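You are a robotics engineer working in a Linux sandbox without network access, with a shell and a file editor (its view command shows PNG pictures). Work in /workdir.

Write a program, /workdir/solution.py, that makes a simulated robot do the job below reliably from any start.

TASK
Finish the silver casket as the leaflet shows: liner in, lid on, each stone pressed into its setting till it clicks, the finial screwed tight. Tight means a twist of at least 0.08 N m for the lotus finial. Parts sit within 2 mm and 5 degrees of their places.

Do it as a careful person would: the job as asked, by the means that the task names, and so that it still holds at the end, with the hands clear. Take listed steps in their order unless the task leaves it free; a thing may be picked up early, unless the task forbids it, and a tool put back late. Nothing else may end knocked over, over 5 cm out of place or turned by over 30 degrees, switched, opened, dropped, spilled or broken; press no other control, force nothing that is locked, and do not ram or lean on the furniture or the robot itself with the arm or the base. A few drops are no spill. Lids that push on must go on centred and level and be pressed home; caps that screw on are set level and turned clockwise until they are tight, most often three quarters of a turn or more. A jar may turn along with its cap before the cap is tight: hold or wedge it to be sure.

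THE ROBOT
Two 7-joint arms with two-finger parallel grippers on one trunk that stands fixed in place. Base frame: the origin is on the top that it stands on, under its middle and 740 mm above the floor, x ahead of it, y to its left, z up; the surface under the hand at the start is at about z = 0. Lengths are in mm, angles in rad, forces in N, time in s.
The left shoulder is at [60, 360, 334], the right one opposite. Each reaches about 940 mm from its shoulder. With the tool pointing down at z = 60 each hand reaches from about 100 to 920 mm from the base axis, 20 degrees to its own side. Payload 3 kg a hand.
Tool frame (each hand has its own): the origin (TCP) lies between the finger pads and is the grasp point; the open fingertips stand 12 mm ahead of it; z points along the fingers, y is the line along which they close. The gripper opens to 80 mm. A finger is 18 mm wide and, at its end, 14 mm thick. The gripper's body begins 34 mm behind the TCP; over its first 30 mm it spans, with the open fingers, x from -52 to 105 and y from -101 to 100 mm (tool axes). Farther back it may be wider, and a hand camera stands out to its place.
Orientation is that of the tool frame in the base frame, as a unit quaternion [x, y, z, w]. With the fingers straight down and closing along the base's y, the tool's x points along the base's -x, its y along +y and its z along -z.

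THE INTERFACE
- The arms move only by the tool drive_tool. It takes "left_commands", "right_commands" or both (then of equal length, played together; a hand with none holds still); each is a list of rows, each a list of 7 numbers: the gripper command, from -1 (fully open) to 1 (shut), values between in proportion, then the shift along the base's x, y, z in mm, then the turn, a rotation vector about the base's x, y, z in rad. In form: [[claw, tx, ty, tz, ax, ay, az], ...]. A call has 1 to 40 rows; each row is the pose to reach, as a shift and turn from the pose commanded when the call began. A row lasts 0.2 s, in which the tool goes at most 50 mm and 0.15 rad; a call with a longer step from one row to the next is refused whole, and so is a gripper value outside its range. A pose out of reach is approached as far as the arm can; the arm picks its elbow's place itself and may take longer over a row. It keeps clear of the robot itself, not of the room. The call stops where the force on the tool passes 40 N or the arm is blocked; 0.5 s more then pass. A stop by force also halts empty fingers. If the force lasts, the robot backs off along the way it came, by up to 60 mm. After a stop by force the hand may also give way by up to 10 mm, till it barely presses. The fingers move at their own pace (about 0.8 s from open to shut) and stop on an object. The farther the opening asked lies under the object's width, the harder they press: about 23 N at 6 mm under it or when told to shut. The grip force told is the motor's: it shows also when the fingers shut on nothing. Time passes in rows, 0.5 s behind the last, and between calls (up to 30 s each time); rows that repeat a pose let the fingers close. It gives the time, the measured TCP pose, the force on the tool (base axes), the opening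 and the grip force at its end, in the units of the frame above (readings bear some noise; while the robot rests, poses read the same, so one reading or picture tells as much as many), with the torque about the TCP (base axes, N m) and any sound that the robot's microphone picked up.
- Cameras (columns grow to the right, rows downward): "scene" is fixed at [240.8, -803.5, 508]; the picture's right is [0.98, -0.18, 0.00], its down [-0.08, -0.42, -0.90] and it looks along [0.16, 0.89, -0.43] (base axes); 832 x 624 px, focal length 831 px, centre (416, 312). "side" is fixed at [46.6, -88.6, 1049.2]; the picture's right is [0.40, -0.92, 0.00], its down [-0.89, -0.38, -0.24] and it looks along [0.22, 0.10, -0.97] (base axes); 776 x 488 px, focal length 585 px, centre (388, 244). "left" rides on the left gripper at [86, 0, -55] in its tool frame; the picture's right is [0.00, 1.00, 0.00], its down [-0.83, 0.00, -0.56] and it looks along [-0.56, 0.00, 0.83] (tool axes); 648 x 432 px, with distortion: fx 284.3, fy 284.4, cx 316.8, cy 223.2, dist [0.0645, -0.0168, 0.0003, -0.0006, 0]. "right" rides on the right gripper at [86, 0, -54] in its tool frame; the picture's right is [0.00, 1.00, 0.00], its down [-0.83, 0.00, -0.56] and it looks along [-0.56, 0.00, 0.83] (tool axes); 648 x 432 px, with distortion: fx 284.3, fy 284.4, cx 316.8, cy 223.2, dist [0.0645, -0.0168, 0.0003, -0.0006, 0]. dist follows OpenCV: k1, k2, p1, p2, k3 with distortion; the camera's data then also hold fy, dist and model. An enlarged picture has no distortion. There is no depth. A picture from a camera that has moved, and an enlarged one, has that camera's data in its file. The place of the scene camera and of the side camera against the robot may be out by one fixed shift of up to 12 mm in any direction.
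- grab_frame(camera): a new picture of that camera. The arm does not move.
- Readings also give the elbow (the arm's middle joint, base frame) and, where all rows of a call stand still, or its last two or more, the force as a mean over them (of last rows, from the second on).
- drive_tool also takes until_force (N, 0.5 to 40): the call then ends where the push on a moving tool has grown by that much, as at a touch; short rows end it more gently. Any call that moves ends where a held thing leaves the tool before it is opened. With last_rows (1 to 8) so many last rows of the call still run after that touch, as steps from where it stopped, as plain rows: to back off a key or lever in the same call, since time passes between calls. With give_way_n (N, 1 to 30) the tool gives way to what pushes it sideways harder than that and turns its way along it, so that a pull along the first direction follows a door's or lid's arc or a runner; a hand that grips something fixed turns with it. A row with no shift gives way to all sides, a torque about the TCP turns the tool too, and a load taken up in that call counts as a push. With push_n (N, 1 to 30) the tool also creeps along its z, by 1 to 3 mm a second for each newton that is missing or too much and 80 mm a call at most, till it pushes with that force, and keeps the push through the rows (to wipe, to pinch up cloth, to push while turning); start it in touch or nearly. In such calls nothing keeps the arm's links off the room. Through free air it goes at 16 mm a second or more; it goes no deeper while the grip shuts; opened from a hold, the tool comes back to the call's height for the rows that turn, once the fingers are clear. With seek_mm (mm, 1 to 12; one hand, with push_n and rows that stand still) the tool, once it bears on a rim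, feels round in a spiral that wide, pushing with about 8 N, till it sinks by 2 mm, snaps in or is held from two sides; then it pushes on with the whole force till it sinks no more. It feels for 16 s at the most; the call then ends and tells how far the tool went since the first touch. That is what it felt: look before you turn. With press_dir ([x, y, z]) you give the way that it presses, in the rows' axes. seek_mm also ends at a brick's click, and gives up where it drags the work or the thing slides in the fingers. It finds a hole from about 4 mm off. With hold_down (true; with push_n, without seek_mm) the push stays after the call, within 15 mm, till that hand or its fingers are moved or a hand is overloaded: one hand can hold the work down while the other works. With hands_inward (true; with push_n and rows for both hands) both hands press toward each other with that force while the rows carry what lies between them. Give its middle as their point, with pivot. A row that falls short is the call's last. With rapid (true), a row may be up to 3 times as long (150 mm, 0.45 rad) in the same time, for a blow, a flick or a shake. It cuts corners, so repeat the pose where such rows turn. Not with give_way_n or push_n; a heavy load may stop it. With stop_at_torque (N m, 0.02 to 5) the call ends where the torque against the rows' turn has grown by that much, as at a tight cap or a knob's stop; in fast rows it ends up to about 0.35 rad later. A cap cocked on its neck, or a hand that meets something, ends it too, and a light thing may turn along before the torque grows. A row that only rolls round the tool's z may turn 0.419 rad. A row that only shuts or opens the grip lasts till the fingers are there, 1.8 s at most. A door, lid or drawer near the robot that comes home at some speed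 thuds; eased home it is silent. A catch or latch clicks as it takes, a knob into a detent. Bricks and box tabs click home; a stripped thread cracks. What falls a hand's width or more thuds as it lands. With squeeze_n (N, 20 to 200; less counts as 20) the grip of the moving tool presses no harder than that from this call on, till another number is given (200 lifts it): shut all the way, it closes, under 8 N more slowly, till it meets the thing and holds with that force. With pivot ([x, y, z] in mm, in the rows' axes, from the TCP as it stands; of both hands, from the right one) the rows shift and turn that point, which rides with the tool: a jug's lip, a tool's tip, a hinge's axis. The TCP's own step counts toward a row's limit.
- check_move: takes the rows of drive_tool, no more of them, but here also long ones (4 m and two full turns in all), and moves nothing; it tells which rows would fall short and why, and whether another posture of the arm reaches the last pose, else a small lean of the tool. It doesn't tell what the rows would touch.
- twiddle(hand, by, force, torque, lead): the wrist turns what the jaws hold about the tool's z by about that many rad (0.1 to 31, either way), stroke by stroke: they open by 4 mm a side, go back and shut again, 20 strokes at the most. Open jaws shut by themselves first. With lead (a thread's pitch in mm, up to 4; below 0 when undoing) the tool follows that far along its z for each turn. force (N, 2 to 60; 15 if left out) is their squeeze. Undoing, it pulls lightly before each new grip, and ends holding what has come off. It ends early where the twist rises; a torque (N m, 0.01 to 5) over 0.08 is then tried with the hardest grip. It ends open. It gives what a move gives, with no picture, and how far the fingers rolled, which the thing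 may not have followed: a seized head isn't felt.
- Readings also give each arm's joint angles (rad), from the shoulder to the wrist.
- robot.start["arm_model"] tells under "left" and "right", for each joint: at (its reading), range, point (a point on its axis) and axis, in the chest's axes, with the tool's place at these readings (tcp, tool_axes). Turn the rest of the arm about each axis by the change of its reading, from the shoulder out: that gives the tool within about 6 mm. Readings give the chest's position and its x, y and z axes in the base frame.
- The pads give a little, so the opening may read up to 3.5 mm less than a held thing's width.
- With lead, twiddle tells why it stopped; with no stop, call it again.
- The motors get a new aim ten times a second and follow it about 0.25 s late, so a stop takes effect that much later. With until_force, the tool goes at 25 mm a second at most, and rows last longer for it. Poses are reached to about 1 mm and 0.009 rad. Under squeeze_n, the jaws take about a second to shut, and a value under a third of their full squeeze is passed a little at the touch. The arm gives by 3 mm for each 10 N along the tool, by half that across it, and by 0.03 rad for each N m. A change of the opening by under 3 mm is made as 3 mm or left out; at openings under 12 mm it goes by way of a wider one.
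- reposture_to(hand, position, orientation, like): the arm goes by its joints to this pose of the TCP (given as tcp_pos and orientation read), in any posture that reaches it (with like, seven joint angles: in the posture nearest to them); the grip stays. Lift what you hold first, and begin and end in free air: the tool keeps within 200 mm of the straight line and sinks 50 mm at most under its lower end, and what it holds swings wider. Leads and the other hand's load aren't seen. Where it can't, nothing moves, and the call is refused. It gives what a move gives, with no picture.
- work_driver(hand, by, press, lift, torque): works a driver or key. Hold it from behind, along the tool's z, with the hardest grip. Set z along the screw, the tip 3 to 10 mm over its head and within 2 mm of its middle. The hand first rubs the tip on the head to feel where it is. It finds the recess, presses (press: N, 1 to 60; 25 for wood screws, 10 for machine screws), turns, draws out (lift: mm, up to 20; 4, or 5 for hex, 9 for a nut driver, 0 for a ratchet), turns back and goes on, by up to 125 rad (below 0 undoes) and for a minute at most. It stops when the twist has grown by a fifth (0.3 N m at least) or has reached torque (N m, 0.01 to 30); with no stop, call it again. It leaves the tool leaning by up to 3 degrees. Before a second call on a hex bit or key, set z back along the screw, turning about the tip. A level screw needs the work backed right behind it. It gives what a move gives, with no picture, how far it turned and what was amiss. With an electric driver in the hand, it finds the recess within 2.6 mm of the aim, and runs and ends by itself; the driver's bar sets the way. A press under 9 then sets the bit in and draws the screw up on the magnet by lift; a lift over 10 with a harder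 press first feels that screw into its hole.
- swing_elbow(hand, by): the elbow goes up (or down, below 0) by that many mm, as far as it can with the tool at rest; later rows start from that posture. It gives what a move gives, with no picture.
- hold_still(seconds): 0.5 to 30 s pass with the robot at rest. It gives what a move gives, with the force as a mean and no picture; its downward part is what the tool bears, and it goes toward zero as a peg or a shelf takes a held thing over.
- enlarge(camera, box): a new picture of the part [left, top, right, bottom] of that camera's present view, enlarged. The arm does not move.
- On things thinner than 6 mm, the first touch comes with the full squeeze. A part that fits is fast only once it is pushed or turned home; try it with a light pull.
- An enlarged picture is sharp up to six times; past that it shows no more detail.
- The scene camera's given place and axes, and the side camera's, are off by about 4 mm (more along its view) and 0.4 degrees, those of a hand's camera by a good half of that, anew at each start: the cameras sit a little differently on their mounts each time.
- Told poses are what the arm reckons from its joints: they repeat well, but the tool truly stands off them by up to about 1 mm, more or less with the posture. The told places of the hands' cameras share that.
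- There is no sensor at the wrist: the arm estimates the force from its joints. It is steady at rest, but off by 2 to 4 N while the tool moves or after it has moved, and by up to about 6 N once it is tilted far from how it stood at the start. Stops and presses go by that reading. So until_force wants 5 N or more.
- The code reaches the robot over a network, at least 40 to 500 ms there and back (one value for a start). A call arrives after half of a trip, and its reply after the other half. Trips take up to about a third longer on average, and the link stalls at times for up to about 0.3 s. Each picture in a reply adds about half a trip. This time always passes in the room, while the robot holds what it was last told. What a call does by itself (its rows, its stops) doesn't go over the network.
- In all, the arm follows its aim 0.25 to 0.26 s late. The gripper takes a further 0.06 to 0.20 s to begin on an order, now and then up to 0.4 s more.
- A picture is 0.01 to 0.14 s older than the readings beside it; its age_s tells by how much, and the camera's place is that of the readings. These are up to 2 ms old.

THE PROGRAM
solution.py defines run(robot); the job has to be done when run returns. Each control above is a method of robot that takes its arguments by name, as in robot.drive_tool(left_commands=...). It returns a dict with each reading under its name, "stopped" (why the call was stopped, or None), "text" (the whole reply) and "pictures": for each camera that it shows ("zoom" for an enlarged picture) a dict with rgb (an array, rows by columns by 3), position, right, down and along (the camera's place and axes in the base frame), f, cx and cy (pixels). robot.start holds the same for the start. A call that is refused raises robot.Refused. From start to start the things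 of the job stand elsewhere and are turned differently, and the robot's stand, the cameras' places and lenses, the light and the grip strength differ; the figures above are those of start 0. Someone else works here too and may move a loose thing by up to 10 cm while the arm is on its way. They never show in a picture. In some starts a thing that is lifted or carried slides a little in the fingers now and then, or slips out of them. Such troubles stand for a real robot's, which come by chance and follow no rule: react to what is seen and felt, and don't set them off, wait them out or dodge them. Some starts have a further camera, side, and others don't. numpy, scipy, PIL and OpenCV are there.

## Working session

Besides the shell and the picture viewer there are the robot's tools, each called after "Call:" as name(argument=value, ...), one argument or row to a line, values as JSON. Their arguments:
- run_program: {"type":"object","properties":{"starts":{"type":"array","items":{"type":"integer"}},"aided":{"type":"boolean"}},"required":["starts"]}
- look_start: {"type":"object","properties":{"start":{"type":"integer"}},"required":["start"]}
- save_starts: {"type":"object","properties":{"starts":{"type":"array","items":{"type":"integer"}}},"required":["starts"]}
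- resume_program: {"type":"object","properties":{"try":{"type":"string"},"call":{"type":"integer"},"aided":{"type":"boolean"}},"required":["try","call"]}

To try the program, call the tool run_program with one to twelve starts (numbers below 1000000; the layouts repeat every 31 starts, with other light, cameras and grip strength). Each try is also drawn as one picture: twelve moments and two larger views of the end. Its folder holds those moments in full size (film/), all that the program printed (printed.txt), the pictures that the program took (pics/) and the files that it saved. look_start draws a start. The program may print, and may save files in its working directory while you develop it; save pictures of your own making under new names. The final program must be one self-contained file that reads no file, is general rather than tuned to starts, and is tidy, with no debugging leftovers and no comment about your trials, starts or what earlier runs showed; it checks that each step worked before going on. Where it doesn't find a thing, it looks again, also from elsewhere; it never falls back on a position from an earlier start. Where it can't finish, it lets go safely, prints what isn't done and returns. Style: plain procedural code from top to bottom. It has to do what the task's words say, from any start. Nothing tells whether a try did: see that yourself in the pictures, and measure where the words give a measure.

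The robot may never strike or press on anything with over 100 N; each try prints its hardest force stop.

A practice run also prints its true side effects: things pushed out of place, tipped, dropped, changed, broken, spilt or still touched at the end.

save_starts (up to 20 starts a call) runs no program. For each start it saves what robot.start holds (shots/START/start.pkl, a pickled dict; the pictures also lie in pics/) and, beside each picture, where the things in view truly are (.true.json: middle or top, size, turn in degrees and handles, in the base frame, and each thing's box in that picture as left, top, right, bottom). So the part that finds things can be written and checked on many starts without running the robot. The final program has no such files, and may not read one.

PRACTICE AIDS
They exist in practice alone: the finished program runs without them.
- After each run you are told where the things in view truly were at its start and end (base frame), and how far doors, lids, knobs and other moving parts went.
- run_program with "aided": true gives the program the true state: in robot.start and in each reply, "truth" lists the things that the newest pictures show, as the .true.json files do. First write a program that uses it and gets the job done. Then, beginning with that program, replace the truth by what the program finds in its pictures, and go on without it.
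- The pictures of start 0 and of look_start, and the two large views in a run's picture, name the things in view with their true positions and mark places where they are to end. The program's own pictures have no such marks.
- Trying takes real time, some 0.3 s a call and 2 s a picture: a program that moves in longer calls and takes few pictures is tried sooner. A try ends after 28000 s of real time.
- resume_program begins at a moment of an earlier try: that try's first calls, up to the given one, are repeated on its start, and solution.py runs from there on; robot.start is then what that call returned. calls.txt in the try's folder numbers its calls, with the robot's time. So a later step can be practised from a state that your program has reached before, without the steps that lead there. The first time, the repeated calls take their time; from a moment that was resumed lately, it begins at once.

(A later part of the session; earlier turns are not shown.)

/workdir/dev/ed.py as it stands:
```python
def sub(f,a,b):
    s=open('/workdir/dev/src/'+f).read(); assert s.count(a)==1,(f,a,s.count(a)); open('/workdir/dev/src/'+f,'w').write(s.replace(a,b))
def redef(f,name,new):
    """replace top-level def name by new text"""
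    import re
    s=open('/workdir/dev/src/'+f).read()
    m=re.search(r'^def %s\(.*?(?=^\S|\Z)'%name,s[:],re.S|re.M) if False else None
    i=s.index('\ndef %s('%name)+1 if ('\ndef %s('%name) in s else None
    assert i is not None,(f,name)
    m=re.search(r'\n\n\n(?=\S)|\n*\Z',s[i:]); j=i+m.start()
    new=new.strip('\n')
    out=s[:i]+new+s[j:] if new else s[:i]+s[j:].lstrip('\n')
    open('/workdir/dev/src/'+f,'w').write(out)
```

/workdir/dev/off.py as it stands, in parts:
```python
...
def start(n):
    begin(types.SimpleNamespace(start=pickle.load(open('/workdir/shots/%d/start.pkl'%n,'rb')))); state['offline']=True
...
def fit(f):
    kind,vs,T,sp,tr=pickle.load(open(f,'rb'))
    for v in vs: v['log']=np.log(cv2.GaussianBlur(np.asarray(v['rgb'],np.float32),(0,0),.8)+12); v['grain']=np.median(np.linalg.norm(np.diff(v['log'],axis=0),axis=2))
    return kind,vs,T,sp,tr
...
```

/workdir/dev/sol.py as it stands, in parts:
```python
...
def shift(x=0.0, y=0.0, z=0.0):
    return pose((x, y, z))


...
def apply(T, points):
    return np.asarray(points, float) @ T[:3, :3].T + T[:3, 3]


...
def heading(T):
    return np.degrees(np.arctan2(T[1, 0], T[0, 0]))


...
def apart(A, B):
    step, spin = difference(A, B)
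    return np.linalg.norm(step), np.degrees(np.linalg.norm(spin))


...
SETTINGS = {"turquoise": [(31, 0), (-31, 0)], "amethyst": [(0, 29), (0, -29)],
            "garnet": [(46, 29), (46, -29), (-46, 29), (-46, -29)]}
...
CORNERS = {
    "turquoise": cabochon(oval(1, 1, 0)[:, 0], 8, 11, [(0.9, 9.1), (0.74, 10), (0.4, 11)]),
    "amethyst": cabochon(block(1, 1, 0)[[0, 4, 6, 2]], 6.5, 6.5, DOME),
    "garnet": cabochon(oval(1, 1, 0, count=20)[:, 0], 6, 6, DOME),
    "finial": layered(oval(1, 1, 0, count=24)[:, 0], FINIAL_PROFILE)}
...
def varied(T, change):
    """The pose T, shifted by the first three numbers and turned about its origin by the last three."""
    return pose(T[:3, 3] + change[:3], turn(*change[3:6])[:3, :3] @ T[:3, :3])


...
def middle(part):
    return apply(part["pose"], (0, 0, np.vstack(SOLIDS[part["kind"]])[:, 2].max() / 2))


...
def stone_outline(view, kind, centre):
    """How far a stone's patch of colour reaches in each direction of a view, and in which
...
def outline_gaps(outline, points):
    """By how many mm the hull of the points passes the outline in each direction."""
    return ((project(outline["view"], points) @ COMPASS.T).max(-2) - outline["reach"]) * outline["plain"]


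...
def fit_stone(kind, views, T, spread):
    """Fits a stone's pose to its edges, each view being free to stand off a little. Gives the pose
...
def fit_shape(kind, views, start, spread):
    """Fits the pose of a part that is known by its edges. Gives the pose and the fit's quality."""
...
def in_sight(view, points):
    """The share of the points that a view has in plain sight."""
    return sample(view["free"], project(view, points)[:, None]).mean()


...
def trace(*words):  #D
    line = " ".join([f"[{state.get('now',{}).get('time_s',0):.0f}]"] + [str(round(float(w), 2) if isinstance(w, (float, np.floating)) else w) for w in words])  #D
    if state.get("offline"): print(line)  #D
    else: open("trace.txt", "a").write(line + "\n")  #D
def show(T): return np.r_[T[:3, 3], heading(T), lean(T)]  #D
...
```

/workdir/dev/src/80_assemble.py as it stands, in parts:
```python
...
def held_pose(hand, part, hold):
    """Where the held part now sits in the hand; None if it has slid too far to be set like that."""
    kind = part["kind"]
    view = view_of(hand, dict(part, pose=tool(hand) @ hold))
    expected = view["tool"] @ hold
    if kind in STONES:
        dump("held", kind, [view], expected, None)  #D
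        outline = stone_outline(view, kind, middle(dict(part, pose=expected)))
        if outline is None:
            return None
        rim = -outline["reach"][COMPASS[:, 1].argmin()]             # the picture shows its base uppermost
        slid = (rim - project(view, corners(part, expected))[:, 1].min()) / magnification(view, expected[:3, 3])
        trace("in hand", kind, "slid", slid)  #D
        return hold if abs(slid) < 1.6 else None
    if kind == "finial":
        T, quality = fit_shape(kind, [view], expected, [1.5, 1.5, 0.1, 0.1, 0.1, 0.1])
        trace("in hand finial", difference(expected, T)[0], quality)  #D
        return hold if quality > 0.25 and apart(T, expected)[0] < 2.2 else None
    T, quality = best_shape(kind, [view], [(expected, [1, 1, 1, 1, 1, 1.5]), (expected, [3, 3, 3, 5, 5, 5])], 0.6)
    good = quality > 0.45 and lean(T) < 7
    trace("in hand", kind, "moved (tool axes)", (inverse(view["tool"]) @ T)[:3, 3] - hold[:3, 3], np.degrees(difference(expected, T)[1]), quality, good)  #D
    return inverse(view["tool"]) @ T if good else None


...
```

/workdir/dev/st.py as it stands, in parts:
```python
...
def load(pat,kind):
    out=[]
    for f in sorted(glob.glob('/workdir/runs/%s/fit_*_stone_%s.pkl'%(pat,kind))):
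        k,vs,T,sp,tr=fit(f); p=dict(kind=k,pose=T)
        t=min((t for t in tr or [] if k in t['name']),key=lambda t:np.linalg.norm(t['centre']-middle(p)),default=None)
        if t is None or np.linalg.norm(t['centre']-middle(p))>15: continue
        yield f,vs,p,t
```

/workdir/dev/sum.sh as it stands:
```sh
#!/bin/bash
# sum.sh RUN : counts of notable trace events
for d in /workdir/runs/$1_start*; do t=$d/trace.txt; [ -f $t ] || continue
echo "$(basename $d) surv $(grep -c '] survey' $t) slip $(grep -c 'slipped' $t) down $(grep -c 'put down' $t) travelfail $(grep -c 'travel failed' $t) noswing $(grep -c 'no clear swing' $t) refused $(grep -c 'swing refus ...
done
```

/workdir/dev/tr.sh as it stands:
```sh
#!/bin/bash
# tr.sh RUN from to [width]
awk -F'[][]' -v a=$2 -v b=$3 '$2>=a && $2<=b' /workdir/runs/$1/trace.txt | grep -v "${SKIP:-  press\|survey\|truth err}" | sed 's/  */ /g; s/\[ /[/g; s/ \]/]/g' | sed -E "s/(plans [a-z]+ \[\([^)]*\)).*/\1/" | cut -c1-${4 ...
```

```bash
cd /workdir/dev; ./sum.sh 049; cat ../runs/049_start*/printed.txt | head; grep -c "pressed True" ../runs/049_start*/trace.txt; grep -h "force on the tool passed" -B3 -A3 ../runs/049_start73/trace.txt | sed 's/  */ /g' | cut -c1-170; ls ../runs/049_start69/film
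```

```text
049_start68 surv 3 slip 2 down 6 travelfail 0 noswing 7 refused 1 short 0 pressF 1 blocked 0 None 0 slid>1.6 1 thud 2 pop 0 maxpress 34.8
049_start69 surv 6 slip 3 down 6 travelfail 1 noswing 7 refused 3 short 0 pressF 0 blocked 0 None 0 slid>1.6 1 thud 2 pop 0 maxpress 15.3
049_start70 surv 1 slip 0 down 6 travelfail 0 noswing 1 refused 2 short 0 pressF 0 blocked 0 None 0 slid>1.6 0 thud 0 pop 0 maxpress 17.1
049_start71 surv 3 slip 0 down 2 travelfail 0 noswing 4 refused 1 short 9 pressF 0 blocked 0 None 0 slid>1.6 0 thud 0 pop 0 maxpress 22.8
049_start72 surv 2 slip 0 down 9 travelfail 0 noswing 3 refused 6 short 0 pressF 0 blocked 0 None 0 slid>1.6 0 thud 0 pop 0 maxpress 16.4
049_start73 surv 2 slip 1 down 5 travelfail 0 noswing 5 refused 4 short 0 pressF 1 blocked 0 None 0 slid>1.6 0 thud 1 pop 0 maxpress 35.1
049_start74 surv 1 slip 0 down 11 travelfail 0 noswing 6 refused 9 short 0 pressF 3 blocked 0 None 0 slid>1.6 0 thud 0 pop 0 maxpress 39.2
049_start76 surv 1 slip 0 down 6 travelfail 0 noswing 1 refused 0 short 0 pressF 0 blocked 0 None 0 slid>1.6 0 thud 0 pop 0 maxpress 21.9
../runs/049_start68/trace.txt:8
../runs/049_start69/trace.txt:8
../runs/049_start70/trace.txt:8
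../runs/049_start71/trace.txt:8
../runs/049_start72/trace.txt:8
../runs/049_start73/trace.txt:8
../runs/049_start74/trace.txt:8
../runs/049_start76/trace.txt:8
[968] stone garnet [ 109.01 -121.51 -0.33 8.3 0.67] [(1, 25, 0.98), (178, 14, 0.87), (94, -12, 0.68), (0, 13, 0.98), (179, 4, 0.86)]
[968] truth err garnet [-0.05 1.47 -0.33] yaw 17.3 tilt 0
[968] plan garnet [ 108.95 -121.53 4.67] ('l', 4.4, False, 165, 0, 0, 22)
[980] !! drive_tool None stopped in row 1 (left hand): the force on the tool passed its limit at 40 N (the readings are from 
[980] gripped garnet width 10.5 off [ 0.03 0.13 -0.31]
[983] ways down [(-1.5, 420, -170), (-1.5, 420, -170), (-1.5, 420, -170), (-1.4, 420, -170)] 4
[992] swivel left reposture_to [ 420.4 -169.4 149.7] [ 0.94 0.5 0.04 1.86 -0.03 0.78 -2.15]
00_0s.png
01_46s.png
02_111s.png
03_197s.png
04_307s.png
05_474s.png
06_685s.png
07_850s.png
08_1047s.png
09_1359s.png
10_1674s.png
11_2012s.png
```

View /workdir/runs/049_start69/film.png

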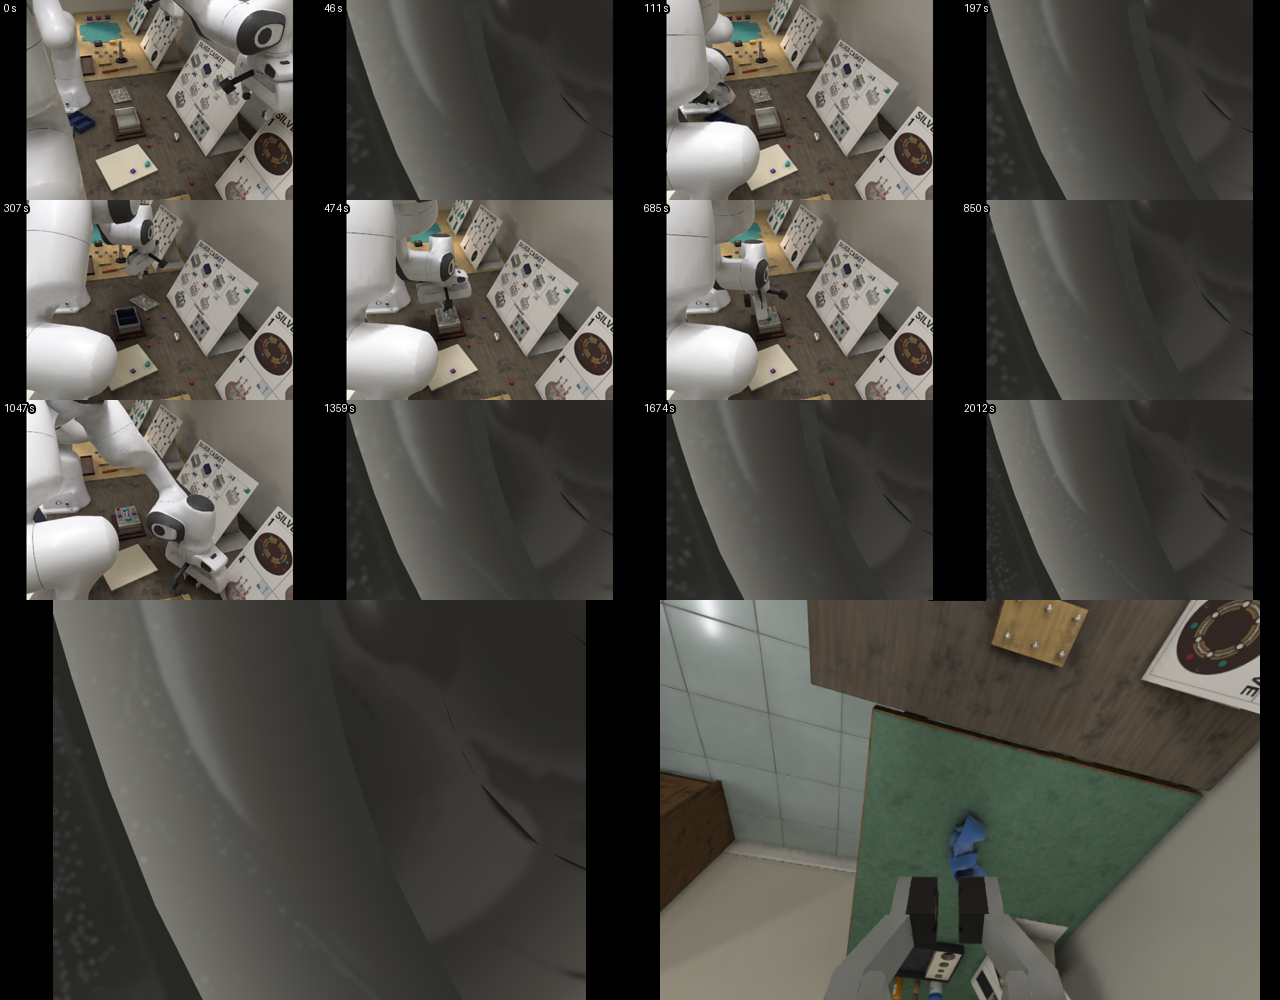

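```bash
cd /workdir/dev; python3 - <<'E'
import pickle,glob
for f in sorted(glob.glob('/workdir/runs/049_start69/state_10*.pkl')):
    print(f,[(t['name'][-6:],t['centre'],t['tilt']) for t in pickle.load(open(f,'rb'))['truth'] if 'garnet' in t['name']])
E
SKIP=zzz ./tr.sh 049_start73 935 985 200; awk '$2>965 && $2<984' ../runs/049_start73/calls.txt; ls ../runs/049_start73/state*; SKIP=zzz ./tr.sh 049_start71 0 3000 160 | grep -B2 -A1 "fell short" | head -30
```

```text
/workdir/runs/049_start69/state_10_1418.30.pkl [('garnet', [233.0, 157.0, 61.0], 0), ('garnet', [291.0, 64.0, 61.0], 0), ('garnet', [291.0, 156.0, 61.0], 0), ('garnet', [233.0, 65.0, 61.0], 0)]
/workdir/runs/049_start69/state_10_1841.40.pkl [('garnet', [232.0, 157.0, 61.0], 1), ('garnet', [290.0, 65.0, 62.0], 1), ('garnet', [290.0, 157.0, 62.0], 1), ('garnet', [232.0, 65.0, 61.0], 1)]
[938] press [-0.34 -0.17 2.15] [-0.5 -1.5 -1.3]
[940] press [-0.34 -0.27 1.95] [-0.1 -1.2 1.9]
[941] press [-0.14 -0.47 1.75] [-0.4 -1.1 5.1]
[943] press [-0.04 -0.67 1.65] [-0.9 -0.1 8.2]
[945] press [0.16 -0.97 1.55] [0.5 1.9 11.5]
[946] !! drive_tool snap 
[946] press [0.06 -0.37 0.65] [-2. 2.7 12.7]
[946] pressed True [0.06 -0.37 0.65] [-2. 2.7 12.7]
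[948] plan garnet [110. -122. 5.] ('l', 4.4, False, 165, 0, 0, 22)
[962] swivel left drive_tool [52. -106.7 89.7] [0.56 0.45 0.93 2.46 -0.75 0.53 -1.29]
[968] stone garnet [109.01 -121.51 -0.33 8.3 0.67] [(1, 25, 0.98), (178, 14, 0.87), (94, -12, 0.68), (0, 13, 0.98), (179, 4, 0.86)]
[968] truth err garnet [-0.05 1.47 -0.33] yaw 17.3 tilt 0
[968] plan garnet [108.95 -121.53 4.67] ('l', 4.4, False, 165, 0, 0, 22)
[980] !! drive_tool None stopped in row 1 (left hand): the force on the tool passed its limit at 40 N (the readings are from 
[980] gripped garnet width 10.5 off [0.03 0.13 -0.31]
[983] ways down [(-1.5, 420, -170), (-1.5, 420, -170), (-1.5, 420, -170), (-1.4, 420, -170)] 4
670 965.9 s drive_tool
671 966.1 s enlarge
672 968.2 s drive_tool
673 968.4 s enlarge
674 972.2 s drive_tool
675 975.8 s drive_tool
676 977.5 s drive_tool
677 978.8 s drive_tool
678 979.9 s drive_tool
679 981.8 s drive_tool
680 983.2 s drive_tool
../runs/049_start73/state_00_90.10.pkl
../runs/049_start73/state_01_165.10.pkl
../runs/049_start73/state_02_226.10.pkl
../runs/049_start73/state_03_397.30.pkl
../runs/049_start73/state_04_733.40.pkl
../runs/049_start73/state_05_854.10.pkl
../runs/049_start73/state_06_948.00.pkl
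../runs/049_start73/state_07_1098.50.pkl
../runs/049_start73/state_08_1195.70.pkl
../runs/049_start73/state_09_1379.70.pkl
../runs/049_start73/state_10_1461.00.pkl
../runs/049_start73/state_10_1567.80.pkl
[667] cannot reach right [142.92 -137.55 60.2] row 1 (row 1: joint 1, 4 at its end (1 is at the shoulder); short by 10.0 mm and 0.0 rad; another posture of the 
[674] swivel right drive_tool [134.8 -109.2 60.] [2.65 0.1 -1.06 3.04 1.02 0.1 -1.25]
[676] move fell short right [119.7 -50.6 60.2] 16.87 0.0 True
[676] stone garnet [118.25 -49.08 -0.52 -8.01 0.21] [(0, 25, 0.97), (178, 14, 0.86), (95, -8, 0.7), (0, 13, 0.98), (178, 6, 0.87)]
--
[691] swivel right drive_tool [125.7 -77.9 89.3] [0.49 -0.17 1.05 3.03 0.63 0.25 -0.9]
[697] swivel right drive_tool [133.1 -107.1 59.8] [2.62 0.1 -1.03 3.03 0.99 0.1 -1.22]
[698] move fell short right [117.6 -49.5 59.3] 15.58 0.18 True
[698] stone garnet [118.23 -48.64 -0.63 -33.23 0.12] [(0, 24, 0.97), (178, 16, 0.85), (96, -3, 0.76), (75, -19, 0.64), (178, 5, 0.85)]
--
[713] swivel right drive_tool [126.8 -77.2 89.3] [0.47 -0.17 1.07 3.02 0.65 0.25 -0.93]
[719] swivel right drive_tool [142.7 -135.4 57.] [2.86 0.21 -1.22 3.03 1.43 0.19 -1.6]
[721] move fell short right [118.5 -48.9 58.8] 29.82 0.44 True
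[721] stone garnet [118.34 -49.17 -0.41 -120.28 0.41] [(0, 26, 0.97), (178, 15, 0.84), (97, 1, 0.8), (74, -21, 0.66), (86, -9, 0.74)]
--
[727] no clear swing right [178.33 -49.14 150.] 360
[730] no clear swing right [400. -150. 400.] 360
[732] move fell short right [430. -250. 430.] 501.55 0.0 True
[737] swivel right drive_tool [429.4 -250.1 430.3] [2.41 0.83 -2.4 2.33 0.53 1.5 -2.05]
--
[752] swivel right drive_tool [126. -78.1 89.] [0.5 -0.17 1.04 3.03 0.63 0.24 -0.91]
[757] swivel right drive_tool [132.8 -107. 60.1] [2.61 0.09 -1.02 3.03 1. 0.1 -1.23]
[759] move fell short right [118.5 -49.1 59.5] 16.15 0.34 True
[759] stone garnet [118.21 -48.69 -0.65 24.1 0.14] [(0, 24, 0.98), (178, 16, 0.85), (98, -6, 0.77), (72, -21, 0.65), (169, -3, 0.8)]
--
[774] swivel right drive_tool [125.8 -77.4 89.3] [0.51 -0.16 1.03 3.03 0.62 0.25 -0.9]
[780] swivel right drive_tool [133. -105.7 59.3] [2.54 0.09 -0.96 3.04 0.95 0.09 -1.19]
[781] move fell short right [117.4 -48.3 59.3] 13.78 0.23 True
[781] stone garnet [118.22 -48.65 -0.73 3. 0.1] [(0, 24, 0.98), (178, 14, 0.85), (97, -7, 0.77), (75, -21, 0.64), (169, -5, 0.81)]
--
```

```bash
cd /workdir/dev; for s in 68 73 74; do echo == $s; grep "in hand\|stone down\|pressed\|gripped\|shape lid\|err lid\|snap" ../runs/049_start$s/trace.txt | sed 's/  */ /g' | grep -B7 -A2 "pressed False" | cut -c1-120; done
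```

```text
== 68
[817] stone down [1. 0. 0.] [1.16 0.44 3.42] [-0.5 -0.6 6.1]
[828] stone down [-1. 0. 0.] [-0.84 1.04 3.52] [-1.2 -2.8 6.8]
[839] stone down [0.5 0.87 0. ] [0.46 1.44 3.12] [-0.8 -2.1 7.7]
[851] stone down [-0.5 -0.87 0. ] [-0.34 0.14 2.72] [-0.1 -1.9 5.4]
[862] stone down [-0.5 0.87 0. ] [-0.14 1.24 2.92] [-0.7 -2.1 5.5]
[872] stone down [ 0.5 -0.87 0. ] [ 0.56 -0.66 3.52] [-0.4 -2.5 6.7]
[882] stone down (0, 0, 0) [0.16 0.14 3.22] [-1.2 -1.4 5.5]
[924] pressed False [0.37 0.49 2.22] [-1.2 -1.8 34.8]
[936] gripped turquoise width 15.9 off [ 0.06 -0.36 -0.28]
[1003] gripped turquoise width 20.4 off [0.63 0.47 0.47]
== 73
[534] stone down [1. 0. 0.] [ 1.5 -0.27 3.99] [-0.2 0.6 7. ]
[544] stone down [-1. 0. 0.] [-1.1 -0.37 4.19] [-2. 3.4 9.8]
[554] stone down [0.5 0.87 0. ] [0.5 0.63 3.89] [0.7 2.2 7.7]
[564] stone down [-0.5 -0.87 0. ] [-0.1 -1.37 3.89] [-1.1 3.2 9.7]
[574] stone down [-0.5 0.87 0. ] [0.3 0.63 3.89] [-1.7 1.8 11.5]
[585] stone down [ 0.5 -0.87 0. ] [ 0.2 -0.67 3.89] [-0.2 2.1 9.4]
[595] stone down (0, 0, 0) [-0.1 0.13 3.79] [-1.4 2. 9.4]
[625] pressed False [ 0.7 -0.57 3.46] [ 0.4 3.1 35.1]
[634] gripped turquoise width 14.9 off [-0.4 0.03 0.09]
[688] gripped turquoise width 20.5 off [ 0.06 -0.08 0.34]
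== 74
[809] pressed True [-0.47 -0.01 -0.05] [-1.4 -3.6 16.4]
[842] gripped garnet width 10.8 off [ 0.18 -0.1 -0.17]
[897] gripped garnet width 10.8 off [ 0.11 -0.01 -0.19]
[924] shape lid [263.02 259.85 45.92 90.31 0.05] [0.85]
[924] truth err lid [ 1.02 -0.14 -0.08] yaw 0.31 tilt 0
[924] in hand garnet slid 0.61
[935] stone down (0, 0, 0) [ 0.02 -0.01 1.06] [0.7 0.4 3.3]
[966] pressed False [0.54 0.22 0.28] [-1.8 0.1 39.2]
[976] gripped garnet width 10.8 off [ 0.12 -0.21 0.16]
[1024] gripped garnet width 10.6 off [-0.06 -0.31 0.05]
[1047] shape lid [263.16 259.63 45.86 90.23 0.04] [0.99]
[1047] truth err lid [ 0.17 -0.38 -0.14] yaw 0.23 tilt 0
[1047] in hand garnet slid 0.68
[1054] stone down (0, 0, 0) [0.53 0.24 1.72] [-1. 0.2 0. ]
[1081] pressed False [ 0.63 -1.06 0.3 ] [-0.8 -0.8 34.2]
[1090] gripped garnet width 10.6 off [-0.07 -0.36 0.02]
[1166] gripped garnet width 10.8 off [ 0.12 -0.17 -0.11]
[1184] shape lid [262.42 261.75 46.09 90.37 0.37] [0.81]
[1184] truth err lid [-0.49 1.72 0.09] yaw 0.37 tilt 0
[1184] in hand garnet slid -0.24
[1196] stone down (0, 0, 0) [0.46 0.38 1.22] [ 0.2 -1. 0.9]
[1242] pressed False [ 0.74 -0.46 0.03] [-1.9 -2.9 34.7]
[1256] gripped garnet width 10.3 off [ 0.06 -0.52 -0.08]
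[1311] gripped garnet width 10.3 off [ 0.01 -0.25 -0.07]
```

```bash
cd /workdir/dev; cat > _b.py <<'E'
from off import *
start(29)
for r in ('049_start68','049_start73'):
  for f in sorted(glob.glob('/workdir/runs/%s/fit_*held_turq*'%r)):
    kind,vs,T,sp,tr=fit(f); v=vs[0]; print(r,f.split('/')[-1], v['opening'], [(t['centre'],t['yaw'],t['tilt']) for t in tr if 'turq' in t['name'] and t['centre'][2]>80], show(T))
E
python3 _b.py; grep -h "gripped turq\|slid" ../runs/049_start{68,73}/trace.txt | grep turq | sed 's/  */ /g'; SKIP=zzz ./tr.sh 049_start74 924 968 100; SKIP=zzz ./tr.sh 049_start74 1196 1243 100;  SKIP=zzz ./tr.sh 049_start74 1311 1420 100
```

```text
049_start68 fit_0462_013_held_turquoise.pkl 20.4 [([263.0, 143.0, 107.0], 90.0, 0)] [262.6  140.29 102.77  89.53   0.  ]
049_start68 fit_0790_020_held_turquoise.pkl 20.4 [([262.0, 78.0, 108.0], -90.0, 0)] [261.43  76.67 102.9  -90.55   0.  ]
049_start68 fit_1017_024_held_turquoise.pkl 20.0 [([262.0, 79.0, 108.0], 95.0, 1)] [261.6   76.62 103.8  -90.5    0.4 ]
049_start73 fit_0354_014_held_turquoise.pkl 20.5 [([263.0, 92.0, 109.0], -90.0, 1)] [262.21  92.05 103.15 -90.01   0.  ]
049_start73 fit_0517_019_held_turquoise.pkl 18.6 [([263.0, 29.0, 108.0], 120.0, 2)] [262.09  31.56 103.13  90.17   0.48]
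049_start73 fit_0700_023_held_turquoise.pkl 20.5 [([262.0, 29.0, 107.0], 90.0, 1)] [261.47  30.82 100.97  90.08   0.  ]
[448] gripped turquoise width 20.4 off [ 0.55 -0.25 0.25]
[462] in hand turquoise slid 0.21
[533] gripped turquoise width 14.4 off [0.12 0.15 0.08]
[664] gripped turquoise width 20.0 off [ 0.35 -0.85 -0.46]
[718] gripped turquoise width 20.0 off [-0.09 0.18 -0.5 ]
[775] gripped turquoise width 20.4 off [ 0.05 -0.09 -0.04]
[790] in hand turquoise slid -0.16
[936] gripped turquoise width 15.9 off [ 0.06 -0.36 -0.28]
[1003] gripped turquoise width 20.4 off [0.63 0.47 0.47]
[1018] in hand turquoise slid 0.22
[277] gripped turquoise width 20.0 off [ 0.06 0.24 -0.37]
[342] gripped turquoise width 20.5 off [0. 0.24 0.14]
[355] in hand turquoise slid 0.27
[456] gripped turquoise width 14.3 off [ 0.34 0.91 -0.95]
[504] gripped turquoise width 20.2 off [-0.11 -0. 0.36]
[517] in hand turquoise slid 0.15
[634] gripped turquoise width 14.9 off [-0.4 0.03 0.09]
[688] gripped turquoise width 20.5 off [ 0.06 -0.08 0.34]
[700] in hand turquoise slid 1.08
[924] shape lid [263.02 259.85 45.92 90.31 0.05] [0.85]
[924] truth err lid [1.02 -0.14 -0.08] yaw 0.31 tilt 0
[924] in hand garnet slid 0.61
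[935] stone down (0, 0, 0) [0.02 -0.01 1.06] [0.7 0.4 3.3]
[948] press [-0.06 0.42 1.98] [0.1 0.3 0.]
[950] press [0.04 0.52 1.58] [0.6 0.9 2.4]
[952] press [0.44 0.52 1.38] [-0.1 0.4 6.2]
[953] press [0.64 0.52 0.88] [-1.1 -0.9 9.7]
[955] press [0.74 0.32 0.78] [-1. -1.2 9.4]
[956] press [0.64 0.22 0.58] [-1.1 -0.3 15.5]
[958] press [0.54 0.32 0.48] [0.7 -1.4 19.4]
[960] press [0.44 0.12 0.48] [0.2 3.1 23.]
[961] press [0.54 0.22 0.48] [-1.3 0.4 27.3]
[963] press [0.54 0.22 0.38] [0.7 -0.9 31.2]
[965] press [0.44 0.22 0.38] [0.6 -0.8 31.2]
[966] press [0.54 0.22 0.28] [-1.8 0.1 39.2]
[966] pressed False [0.54 0.22 0.28] [-1.8 0.1 39.2]
[1196] stone down (0, 0, 0) [0.46 0.38 1.22] [0.2 -1. 0.9]
[1209] press [0.04 0.24 1.83] [-0.3 -0.4 0.3]
[1211] press [0.14 0.24 1.63] [-0.4 -0.7 2.5]
[1213] press [0.14 0.24 1.43] [-0.7 -1.7 5.]
[1214] press [0.14 0.24 1.43] [-0.7 -1.7 4.9]
[1216] press [0.24 0.24 1.33] [-0.9 -2.7 7.1]
[1218] press [0.14 -0.06 1.23] [-0.3 -1. 8.4]
[1219] press [0.14 -0.16 1.13] [-0.5 -1.7 10.4]
[1221] press [0.34 -0.26 1.03] [-0.7 -3.1 12.6]
[1222] press [0.94 -0.26 0.43] [-0.4 -4. 13.6]
[1224] press [0.64 -0.46 0.33] [0.7 -2.4 14.]
[1226] press [0.74 -0.46 0.23] [-0.1 -1.3 15.8]
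[1227] press [0.74 -0.46 0.23] [-0.5 -2.2 17.8]
[1229] press [0.84 -0.36 0.23] [-0.7 -3.2 19.9]
[1231] press [0.74 -0.46 0.23] [-0.2 -1.1 21.2]
[1232] press [0.74 -0.46 0.13] [-0.3 -1.7 23.1]
[1234] press [0.74 -0.36 0.13] [-0.5 -2.7 25.2]
[1236] press [0.74 -0.36 0.13] [-0.7 -3.7 27.4]
[1237] press [0.64 -0.46 0.13] [0.1 -1.3 28.7]
[1239] press [0.64 -0.46 0.03] [0. -2.1 30.8]
[1240] press [0.64 -0.46 0.03] [-1.7 -1.9 32.6]
[1242] pressed False [0.74 -0.46 0.03] [-1.9 -2.9 34.7]
[1311] gripped garnet width 10.3 off [0.01 -0.25 -0.07]
[1315] swing refused right [322.57 385.98 150.] [1.12 1.04 0.13 0.93 0.08 1.17 -1.53] it found no wa
[1319] swing refused right [284.63 315.97 172.67] [1.04 0.71 0.21 1.46 0.08 1.02 -1.93] it found no 
[1326] swivel right drive_tool [230.5 309.3 112.4] [0.54 0.98 0.92 1.62 -0.71 0.91 -1.03]
[1329] shape lid [261.93 261.3 46.11 89.63 0.31] [0.92]
[1329] truth err lid [-0.99 1.27 0.11] yaw 0.63 tilt 0
[1329] in hand garnet slid -0.17
[1341] stone down (0, 0, 0) [0.57 -0.1 0.87] [0.2 0. 0.6]
[1350] press [0.25 0.05 2.43] [0.3 0.3 0.9]
[1352] press [0.35 0.05 1.73] [0.5 0.1 1.1]
[1354] press [0.35 0.05 1.53] [0.3 0. 3.]
[1355] press [0.55 0.35 1.43] [0.2 -0.2 5.]
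[1357] press [0.65 0.55 1.23] [-0.3 -1.5 7.]
[1358] press [0.65 0.35 1.13] [0.1 -0.9 8.9]
[1360] press [0.85 0.25 0.93] [0.2 -1.3 10.8]
[1362] press [1.15 0.25 0.73] [0.2 -2.2 12.8]
[1363] !! drive_tool snap 
[1363] press [0.65 0.25 -0.07] [-0.8 -2.4 13.5]
[1363] pressed True [0.65 0.25 -0.07] [-0.8 -2.4 13.5]
[1365] plan garnet [410. 220. 5.] ('r', 1.3, True, 30, 0, 0, 22)
[1371] swivel right reposture_to [410.3 220.5 200.1] [1. 0.53 0.03 1.67 -0.01 0.94 0.52]
[1381] stone garnet [409.99 219.72 -0.24 73.91 0.35] [(0, 27, 0.98), (177, 19, 0.88), (83, 1, 0.8), 
[1381] truth err garnet [0.99 1.69 -0.24] yaw 11.91 tilt 0
[1381] plan garnet [409.99 219.69 4.76] ('r', 1.4, True, 30, 0, 0, 22)
[1394] gripped garnet width 10.8 off [0.01 -0.4 -0.33]
[1407] swivel right drive_tool [239.9 276.6 117.4] [0.87 0.68 0.48 1.76 -0.4 0.8 -2.14]
[1409] shape lid [261.55 261.64 46.37 89.13 0.15] [0.75, 0.75, 0.76]
[1409] truth err lid [-1.43 1.61 0.37] yaw 0.13 tilt 0
[1409] in hand garnet slid -0.01
```

```bash
cd /workdir/dev; cat > _b.py <<'E'
from off import *
start(29)
def turned(view,T):
    o=stone_outline(view,'turquoise',middle(dict(kind='turquoise',pose=T)))
    if o is None: return None
    def gaps(x):
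        g=outline_gaps(o,apply(varied(T,np.r_[x[:3],0,0,x[3]]),CORNERS['turquoise']))
        return np.r_[np.arcsinh(g/0.15),x/(1,1,0.5,20)]
    return least_squares(gaps,np.zeros(4),x_scale=np.array([1,1,1,10.])).x[3]
R=[]
for f in sorted(glob.glob('/workdir/runs/0[34]*_start*/fit_*held_turq*')):
    kind,vs,T,sp,tr=fit(f)
    if not tr: continue
    c=[t for t in tr if 'turq' in t['name'] and t['centre'][2]>80]
    if c: R.append(((c[0]['yaw']-heading(T)+90)%180-90,turned(vs[0],T),vs[0]['opening']))
R=np.array(R,float); e=R[:,1]-R[:,0]; print(len(R),np.percentile(e,[0,2,10,50,90,98,100])); print(R[(np.abs(R[:,0])>2)|(np.abs(R[:,1])>2)])
E
time python3 _b.py
```

```text
119 [-25.81 -11.25  -6.5    1.19   6.49   9.55  13.67]
[[ -0.12  -9.48  20.7 ]
 [ -0.69  -6.87  20.5 ]
 [  6.14  19.81  20.2 ]
 [  0.67 -10.58  20.4 ]
 [ -0.12  -6.64  20.5 ]
 [ -0.11  -4.67  20.4 ]
 [  0.16   5.92  20.  ]
 [  0.     2.01  20.3 ]
 [ -0.03   3.26  20.2 ]
 [ -0.62   5.32  20.4 ]
 [  0.     5.54  20.  ]
 [  0.15   9.65  20.4 ]
 [  0.71   2.98  20.6 ]
 [  0.39   2.79  20.6 ]
 [ -0.01   3.27  20.7 ]
 [  0.42   5.08  20.5 ]
 [ -0.94   4.63  20.1 ]
 [ -0.37  -6.61  20.4 ]
 [ -0.01   6.14  20.4 ]
 [  0.23  13.4   20.4 ]
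 [  0.16   5.13  20.5 ]
 [ -0.05   8.    20.5 ]
 [  0.18   5.49  20.5 ]
 [  0.61   4.65  20.8 ]
 [ -0.24  -9.13  20.5 ]
 [ -0.     2.79  20.7 ]
 [ -0.15   6.73  20.6 ]
 [ -0.06  -5.25  20.3 ]
 [  0.31  -3.85  20.  ]
 [ -0.33  -6.82  20.  ]
 [ -0.7   -2.87  20.5 ]
 [ -0.24   4.99  20.5 ]
 [ -0.23   4.24  20.5 ]
 [ -0.08   4.9   20.7 ]
 [  0.03   2.21  20.2 ]
 [ 12.95  18.19  20.  ]
 [  0.15   6.41  20.2 ]
 [  0.01  -4.14  20.7 ]
 [ -0.47   2.12  20.6 ]
 [ -0.77  -9.34  20.5 ]
 [  0.41   5.1   20.6 ]
 [  0.37   7.13  20.6 ]
 [  0.46   7.71  20.5 ]
 [  0.16  -6.62  20.5 ]
 [ -0.15   4.64  20.6 ]
 [  0.46   6.62  20.6 ]
 [  0.56   7.46  20.6 ]
 [ -0.31 -12.42  20.2 ]
 [-26.11 -26.26  18.9 ]
 [  0.05   4.56  20.  ]
 [  0.15  -2.06  20.4 ]
 [ -0.42 -11.65  20.7 ]
 [  0.11   5.99  20.6 ]
 [ -0.02   7.2   20.6 ]
 [  0.02   4.69  20.1 ]
 [  0.4    6.48  20.6 ]
 [  0.46   6.93  20.6 ]
 [ -0.24 -10.01  20.7 ]
 [  0.02  -4.48  20.7 ]
 [ -0.36  -7.71  19.8 ]
 [  0.47   2.77  20.5 ]
 [  0.48   2.48  20.  ]
 [  0.16  -4.43  19.8 ]
 [  0.3    2.06  20.2 ]
 [ -0.13  -4.64  20.2 ]
 [  0.14   2.61  20.2 ]
 [  0.68   4.94  19.8 ]
 [ -0.19  -5.62  20.5 ]
 [ -0.18  -4.17  20.5 ]
 [  0.47   4.95  20.4 ]
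 [  0.55   5.1   20.4 ]
 [  5.5   10.04  20.  ]
 [  0.21   6.55  20.4 ]
 [ -0.08   3.99  20.4 ]
 [ -0.42   7.16  20.6 ]
 [ -0.52   6.04  20.3 ]
 [ -0.14  -3.05  20.4 ]
 [  0.15   9.73  20.4 ]
 [ -0.17  -8.67  20.7 ]
 [  0.01  -5.42  20.5 ]
 [ 29.83   4.02  18.6 ]
 [ -0.08  -2.88  20.5 ]
 [ -0.34  -4.06  20.7 ]
 [ -0.04   2.65  20.7 ]
 [ -0.17   5.49  20.2 ]]
real	0m6.321s
user	0m10.262s
sys	0m0.338s
```

```bash
cd /workdir/dev; cat > _b.py <<'E'
from off import *
start(29)
def turned(view,T):
    F,s=fit_stone('turquoise',[view],T,[1,0.3,0.5,0.2,0.2,6]) if 0 else fit_stone('turquoise',[view],T,[0.8,0.8,0.4,0.3,0.3,6])
    return (heading(F)-heading(T)+90)%180-90,s.mean()
R=[]
for f in sorted(glob.glob('/workdir/runs/0[34]*_start*/fit_*held_turq*')):
    kind,vs,T,sp,tr=fit(f)
    if not tr: continue
    c=[t for t in tr if 'turq' in t['name'] and t['centre'][2]>80]
    if c: R.append(((c[0]['yaw']-heading(T)+90)%180-90,*turned(vs[0],T),vs[0]['opening']))
R=np.array(R,float); e=R[:,1]-R[:,0]; print(len(R),np.percentile(e,[0,2,10,50,90,98,100])); print(R[(np.abs(R[:,0])>2)|(np.abs(R[:,1])>2.5)])
E
time python3 _b.py
```

```text
119 [-2.95 -2.06 -1.47 -0.28  0.77  1.23  2.3 ]
[[  6.14   6.     0.98  20.2 ]
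 [  0.    -2.95   0.98  20.  ]
 [ 12.95  12.71   0.95  20.  ]
 [-26.11 -26.97   0.97  18.9 ]
 [  5.5    4.92   0.95  20.  ]
 [ 29.83  28.58   0.95  18.6 ]]
real	0m18.663s
user	0m18.106s
sys	0m0.502s
```

```bash
cd /workdir/dev; cat > _b.py <<'E'
from off import *
import sol
start(29)
R=[]
for run in ['037_start32','031_start23','047_start67','037_start40','049_start68','049_start74','049_start73','049_start70']:
  for f in sorted(glob.glob('/workdir/runs/%s/fit_*shape_lid*'%run))[-3:]:
    kind,vs,T,sp,tr=fit(f)
    if not tr: continue
    lid=[t for t in tr if t['name']=='casket lid']
    c=[t for t in tr if 'turq' in t['name'] and 60<t['centre'][2]<63]
    if not c or not lid: continue
    L,q=fit_shape('lid',vs,T,sp)
    for t in c:
        at=min(SETTINGS['turquoise'],key=lambda a:np.linalg.norm(apply(L,(*a,10))-t['centre']))
        S=L@shift(*at,10)
        out=[]
        for v in vs:
            if sol.in_sight(v,apply(S,CORNERS['turquoise']))<1: continue
            F,s=fit_stone('turquoise',[v],S,[0.5,0.5,0.3,0.3,0.3,4]); out.append(round((heading(F)-heading(S)+90)%180-90,1))
        print(run,(t['yaw']-lid[0]['yaw']+90)%180-90,out,end=' | ')
    print()
E
time python3 _b.py
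```

```text
037_start32 -4.0 [-3.0, -3.5] | 037_start32 -1.0 [-0.4, 1.1] | 
037_start32 -4.0 [-4.4, -3.2] | 037_start32 -1.0 [-0.0, 0.3] | 
037_start32 -4.0 [-4.2, -3.5] | 037_start32 -1.0 [-0.2, -0.3] | 
031_start23 4.0 [1.0] | 031_start23 1.0 [-0.0, -0.4] | 
031_start23 4.0 [5.2] | 031_start23 0.0 [-2.9, 2.3] | 
031_start23 4.0 [4.7] | 031_start23 0.0 [-0.7, -0.1] | 
047_start67 3.0 [4.2, 3.5] | 047_start67 0.0 [-1.5, 1.9] | 
047_start67 3.0 [2.5, 2.5] | 047_start67 0.0 [0.1, 1.3] | 
047_start67 3.0 [2.6, 3.3] | 047_start67 0.0 [-4.4, -5.4] | 
037_start40 -3.0 [-2.0, -1.7] | 037_start40 0.0 [-2.2, -1.6] | 
037_start40 -2.0 [-1.8, -2.9] | 037_start40 0.0 [0.4] | 
037_start40 -2.0 [-2.0, -1.8] | 037_start40 1.0 [0.8, -2.8] | 
049_start68 -1.0 [0.0, 0.4] | 049_start68 3.0 [3.1, 2.7] | 
049_start68 0.0 [-2.4, 0.3] | 049_start68 4.0 [3.8] | 
049_start68 -1.0 [0.7, -0.7] | 049_start68 4.0 [1.8, 1.4] | 
049_start74 3.0 [4.4] | 049_start74 1.0 [0.2] | 
049_start74 2.0 [-4.6] | 049_start74 0.0 [1.4] | 
049_start74 2.0 [4.0, 3.8] | 049_start74 0.0 [0.6, -0.2] | 
049_start73 0.0 [-1.3, -2.0] | 049_start73 -3.0 [-1.0, -2.0] | 
049_start73 0.0 [0.4] | 049_start73 -3.0 [-1.9, -4.5] | 
049_start73 0.0 [-1.2, -2.8] | 049_start73 -3.0 [-1.5, -1.8] | 
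049_start70 -1.0 [-2.2] | 049_start70 0.0 [-1.4, 1.6] | 
049_start70 -1.0 [2.3] | 049_start70 -1.0 [1.7, 2.3] | 
049_start70 0.0 [-7.9, -2.3] | 049_start70 0.0 [0.4, -0.4] | 
real	0m30.893s
user	0m29.456s
sys	0m2.367s
```

```bash
cd /workdir/dev; cat > _a.py <<'E'
from ed import *
sub('80_assemble.py','''        trace("in hand", kind, "slid", slid)  #D
        return hold if abs(slid) < 1.6 else None
''','''        fitted = fit_stone(kind, [view], expected, [0.8, 0.8, 0.4, 0.3, 0.3, 6])[0] if kind == "turquoise" else expected
        trace("in hand", kind, "turned", apart(fitted, expected)[1], "slid", slid)  #D
        return hold if abs(slid) < 1.6 and apart(fitted, expected)[1] < 3.5 else None
''')
sub('80_assemble.py','''None if it has slid too far to be set like that.''','''None if it has slid or turned too far to be set like that.''')
E
python3 _a.py; cat > ../solution.py <<'E'
def show(tag, r):
    print(tag, r.get("time_s"), r.get("left_tcp_pos"), "F", r.get("left_ft_force"), "M", r.get("left_wrist_torque"), r.get("left_width"), r.get("left_joint angles"), r.get("left_elbow"), r.get("stopped"))
def run(robot):
    show("start", robot.start)
    show("still", robot.hold_still(seconds=1))
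    r = robot.drive_tool(left_commands=[[1, 0, 0, 0, 0, 0, 0]])
    show("shut", r); print(r["text"][:900])
    show("still", robot.hold_still(seconds=1))
    robot.grab_frame(camera="scene"); robot.grab_frame(camera="left")
E
```

```text
(no output)
```

Call:
resume_program(
  try="049_start73",
  call=677,
  aided=true,
)

```text
start 73: the program ran to its end; ended at 984 s after 5 calls; force stops 0; side effects: casket round is still touched; picture: runs/050_start73/film.png
truly, at the start (base frame, mm): velvet liner middle [71.0, 150.0, 14.0], turned -48.0 degrees; casket lid middle [332.0, 293.0, 16.0], turned -106.0 degrees; oval turquoise middle [224.0, -267.0, 6.0], turned 144.0 degrees; oval turquoise middle [112.0, 11.0, 6.0], turned 138.0 degrees; square amethyst middle [159.0, 19.0, 5.0], turned 78.0 degrees; square amethyst middle [62.0, -93.0, 5.0], turned -49.0 degrees; round garnet middle [174.0, -82.0, 5.0], turned 111.0 degrees; round garnet middle [336.0, 192.0, 5.0], turned 132.0 degrees; round garnet middle [221.0, 190.0, 5.0], turned 11.0 degrees; round garnet middle [109.0, -123.0, 5.0], turned 171.0 degrees; lotus finial middle [392.0, 180.0, 11.0], turned 8.0 degrees; leaflet middle [551.0, 149.0, 133.0], turned -98.0 degrees; sorting board middle [283.0, -125.0, 4.0], turned -90.0 degrees
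truly, at the end (base frame, mm): velvet liner middle [263.0, 60.0, 30.0], turned -90.0 degrees; casket lid middle [263.0, 60.0, 62.0], turned 90.0 degrees; oval turquoise middle [263.0, 28.0, 63.0], turned -89.0 degrees; oval turquoise middle [263.0, 91.0, 62.0], turned -90.0 degrees; square amethyst middle [291.0, 60.0, 62.0], turned -90.0 degrees; square amethyst middle [235.0, 60.0, 61.0], turned 180.0 degrees; round garnet middle [174.0, -82.0, 5.0], turned 111.0 degrees; round garnet middle [336.0, 192.0, 5.0], turned 132.0 degrees; round garnet middle [221.0, 190.0, 5.0], turned 11.0 degrees; round garnet middle [109.0, -122.0, 5.0], turned 171.0 degrees; lotus finial middle [392.0, 180.0, 11.0], turned 8.0 degrees; sorting board middle [283.0, -125.0, 4.0], turned -90.0 degrees; silver casket middle [263.0, 60.0, 32.0], turned -90.0 degrees; teal-stone link middle [233.0, -342.0, 25.0], turned -90.0 degrees; link rest middle [290.0, -342.0, 7.0], turned -90.0 degrees; teal-stone link middle [293.0, -342.0, 25.0], turned -90.0 degrees
start 978.6 [108.8, -122.3, 13.9] F [0.5, 0.7, 0.8] M [-0.08, 0.05, -0.08] 21.9 [0.686, 0.658, 0.654, 2.318, -0.976, 0.471, -1.25] [217.8, 166.0, 544.0] None
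still 980.3 [108.8, -122.2, 13.9] F [0.5, 0.7, 0.9] M [-0.08, 0.03, -0.07] 21.9 [0.686, 0.658, 0.654, 2.318, -0.976, 0.471, -1.25] [217.8, 166.0, 544.0] None
shut 981.7 [108.7, -122.1, 13.9] F [-1.3, 0.5, 1.8] M [-0.08, -0.12, -0.09] 10.5 [0.691, 0.654, 0.648, 2.321, -0.988, 0.461, -1.237] [216.9, 165.9, 545.1] None
time_s: 981.7
left_tcp_pos: [108.7, -122.1, 13.9]
left_orientation: [0.991, -0.131, 0.002, 0.001]
left_ft_force: [-1.3, 0.5, 1.8]
left_mean force: [-0.94, 0.55, 1.63]
left_wrist_torque: [-0.08, -0.12, -0.09]
left_width: 10.5
left_grasp_force: 36.3
left_joint angles: [0.691, 0.654, 0.648, 2.321, -0.988, 0.461, -1.237]
left_elbow: [216.9, 165.9, 545.1]
right_tcp_pos: [169.8, -760.1, 430.2]
right_orientation: [0.605, 0.796, -0.001, -0.001]
right_ft_force: [0.3, -0.6, 2.8]
right_mean force: [0.32, -0.55, 2.77]
right_wrist_torque: [0.11, 0.0, 0.16]
right_width: 0.0
right_grasp_force: 26.2
right_joint angles: [-1.253, -0.459, -0.042, 2.283, -0.021, 1.316, 0.017]
right_elbow: [36.0, -299.0, 653.9]
left joints allow a turn about the tool's z of: [2.443, -2.967]
chest position: [0.1, -0.1, 334.1]
chest axes: [[1.0, 0.0, 0.0], [0.0, 1.0, 0.0], [0.0, 0.0, 1.0]]
still 983.4 [108.7, -122.1, 13.9] F [-1.2, 0.5, 1.9] M [-0.08, -0.1, -0.08] 10.5 [0.691, 0.654, 0.648, 2.321, -0.988, 0.461, -1.237] [216.9, 165.9, 545.1] None
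```

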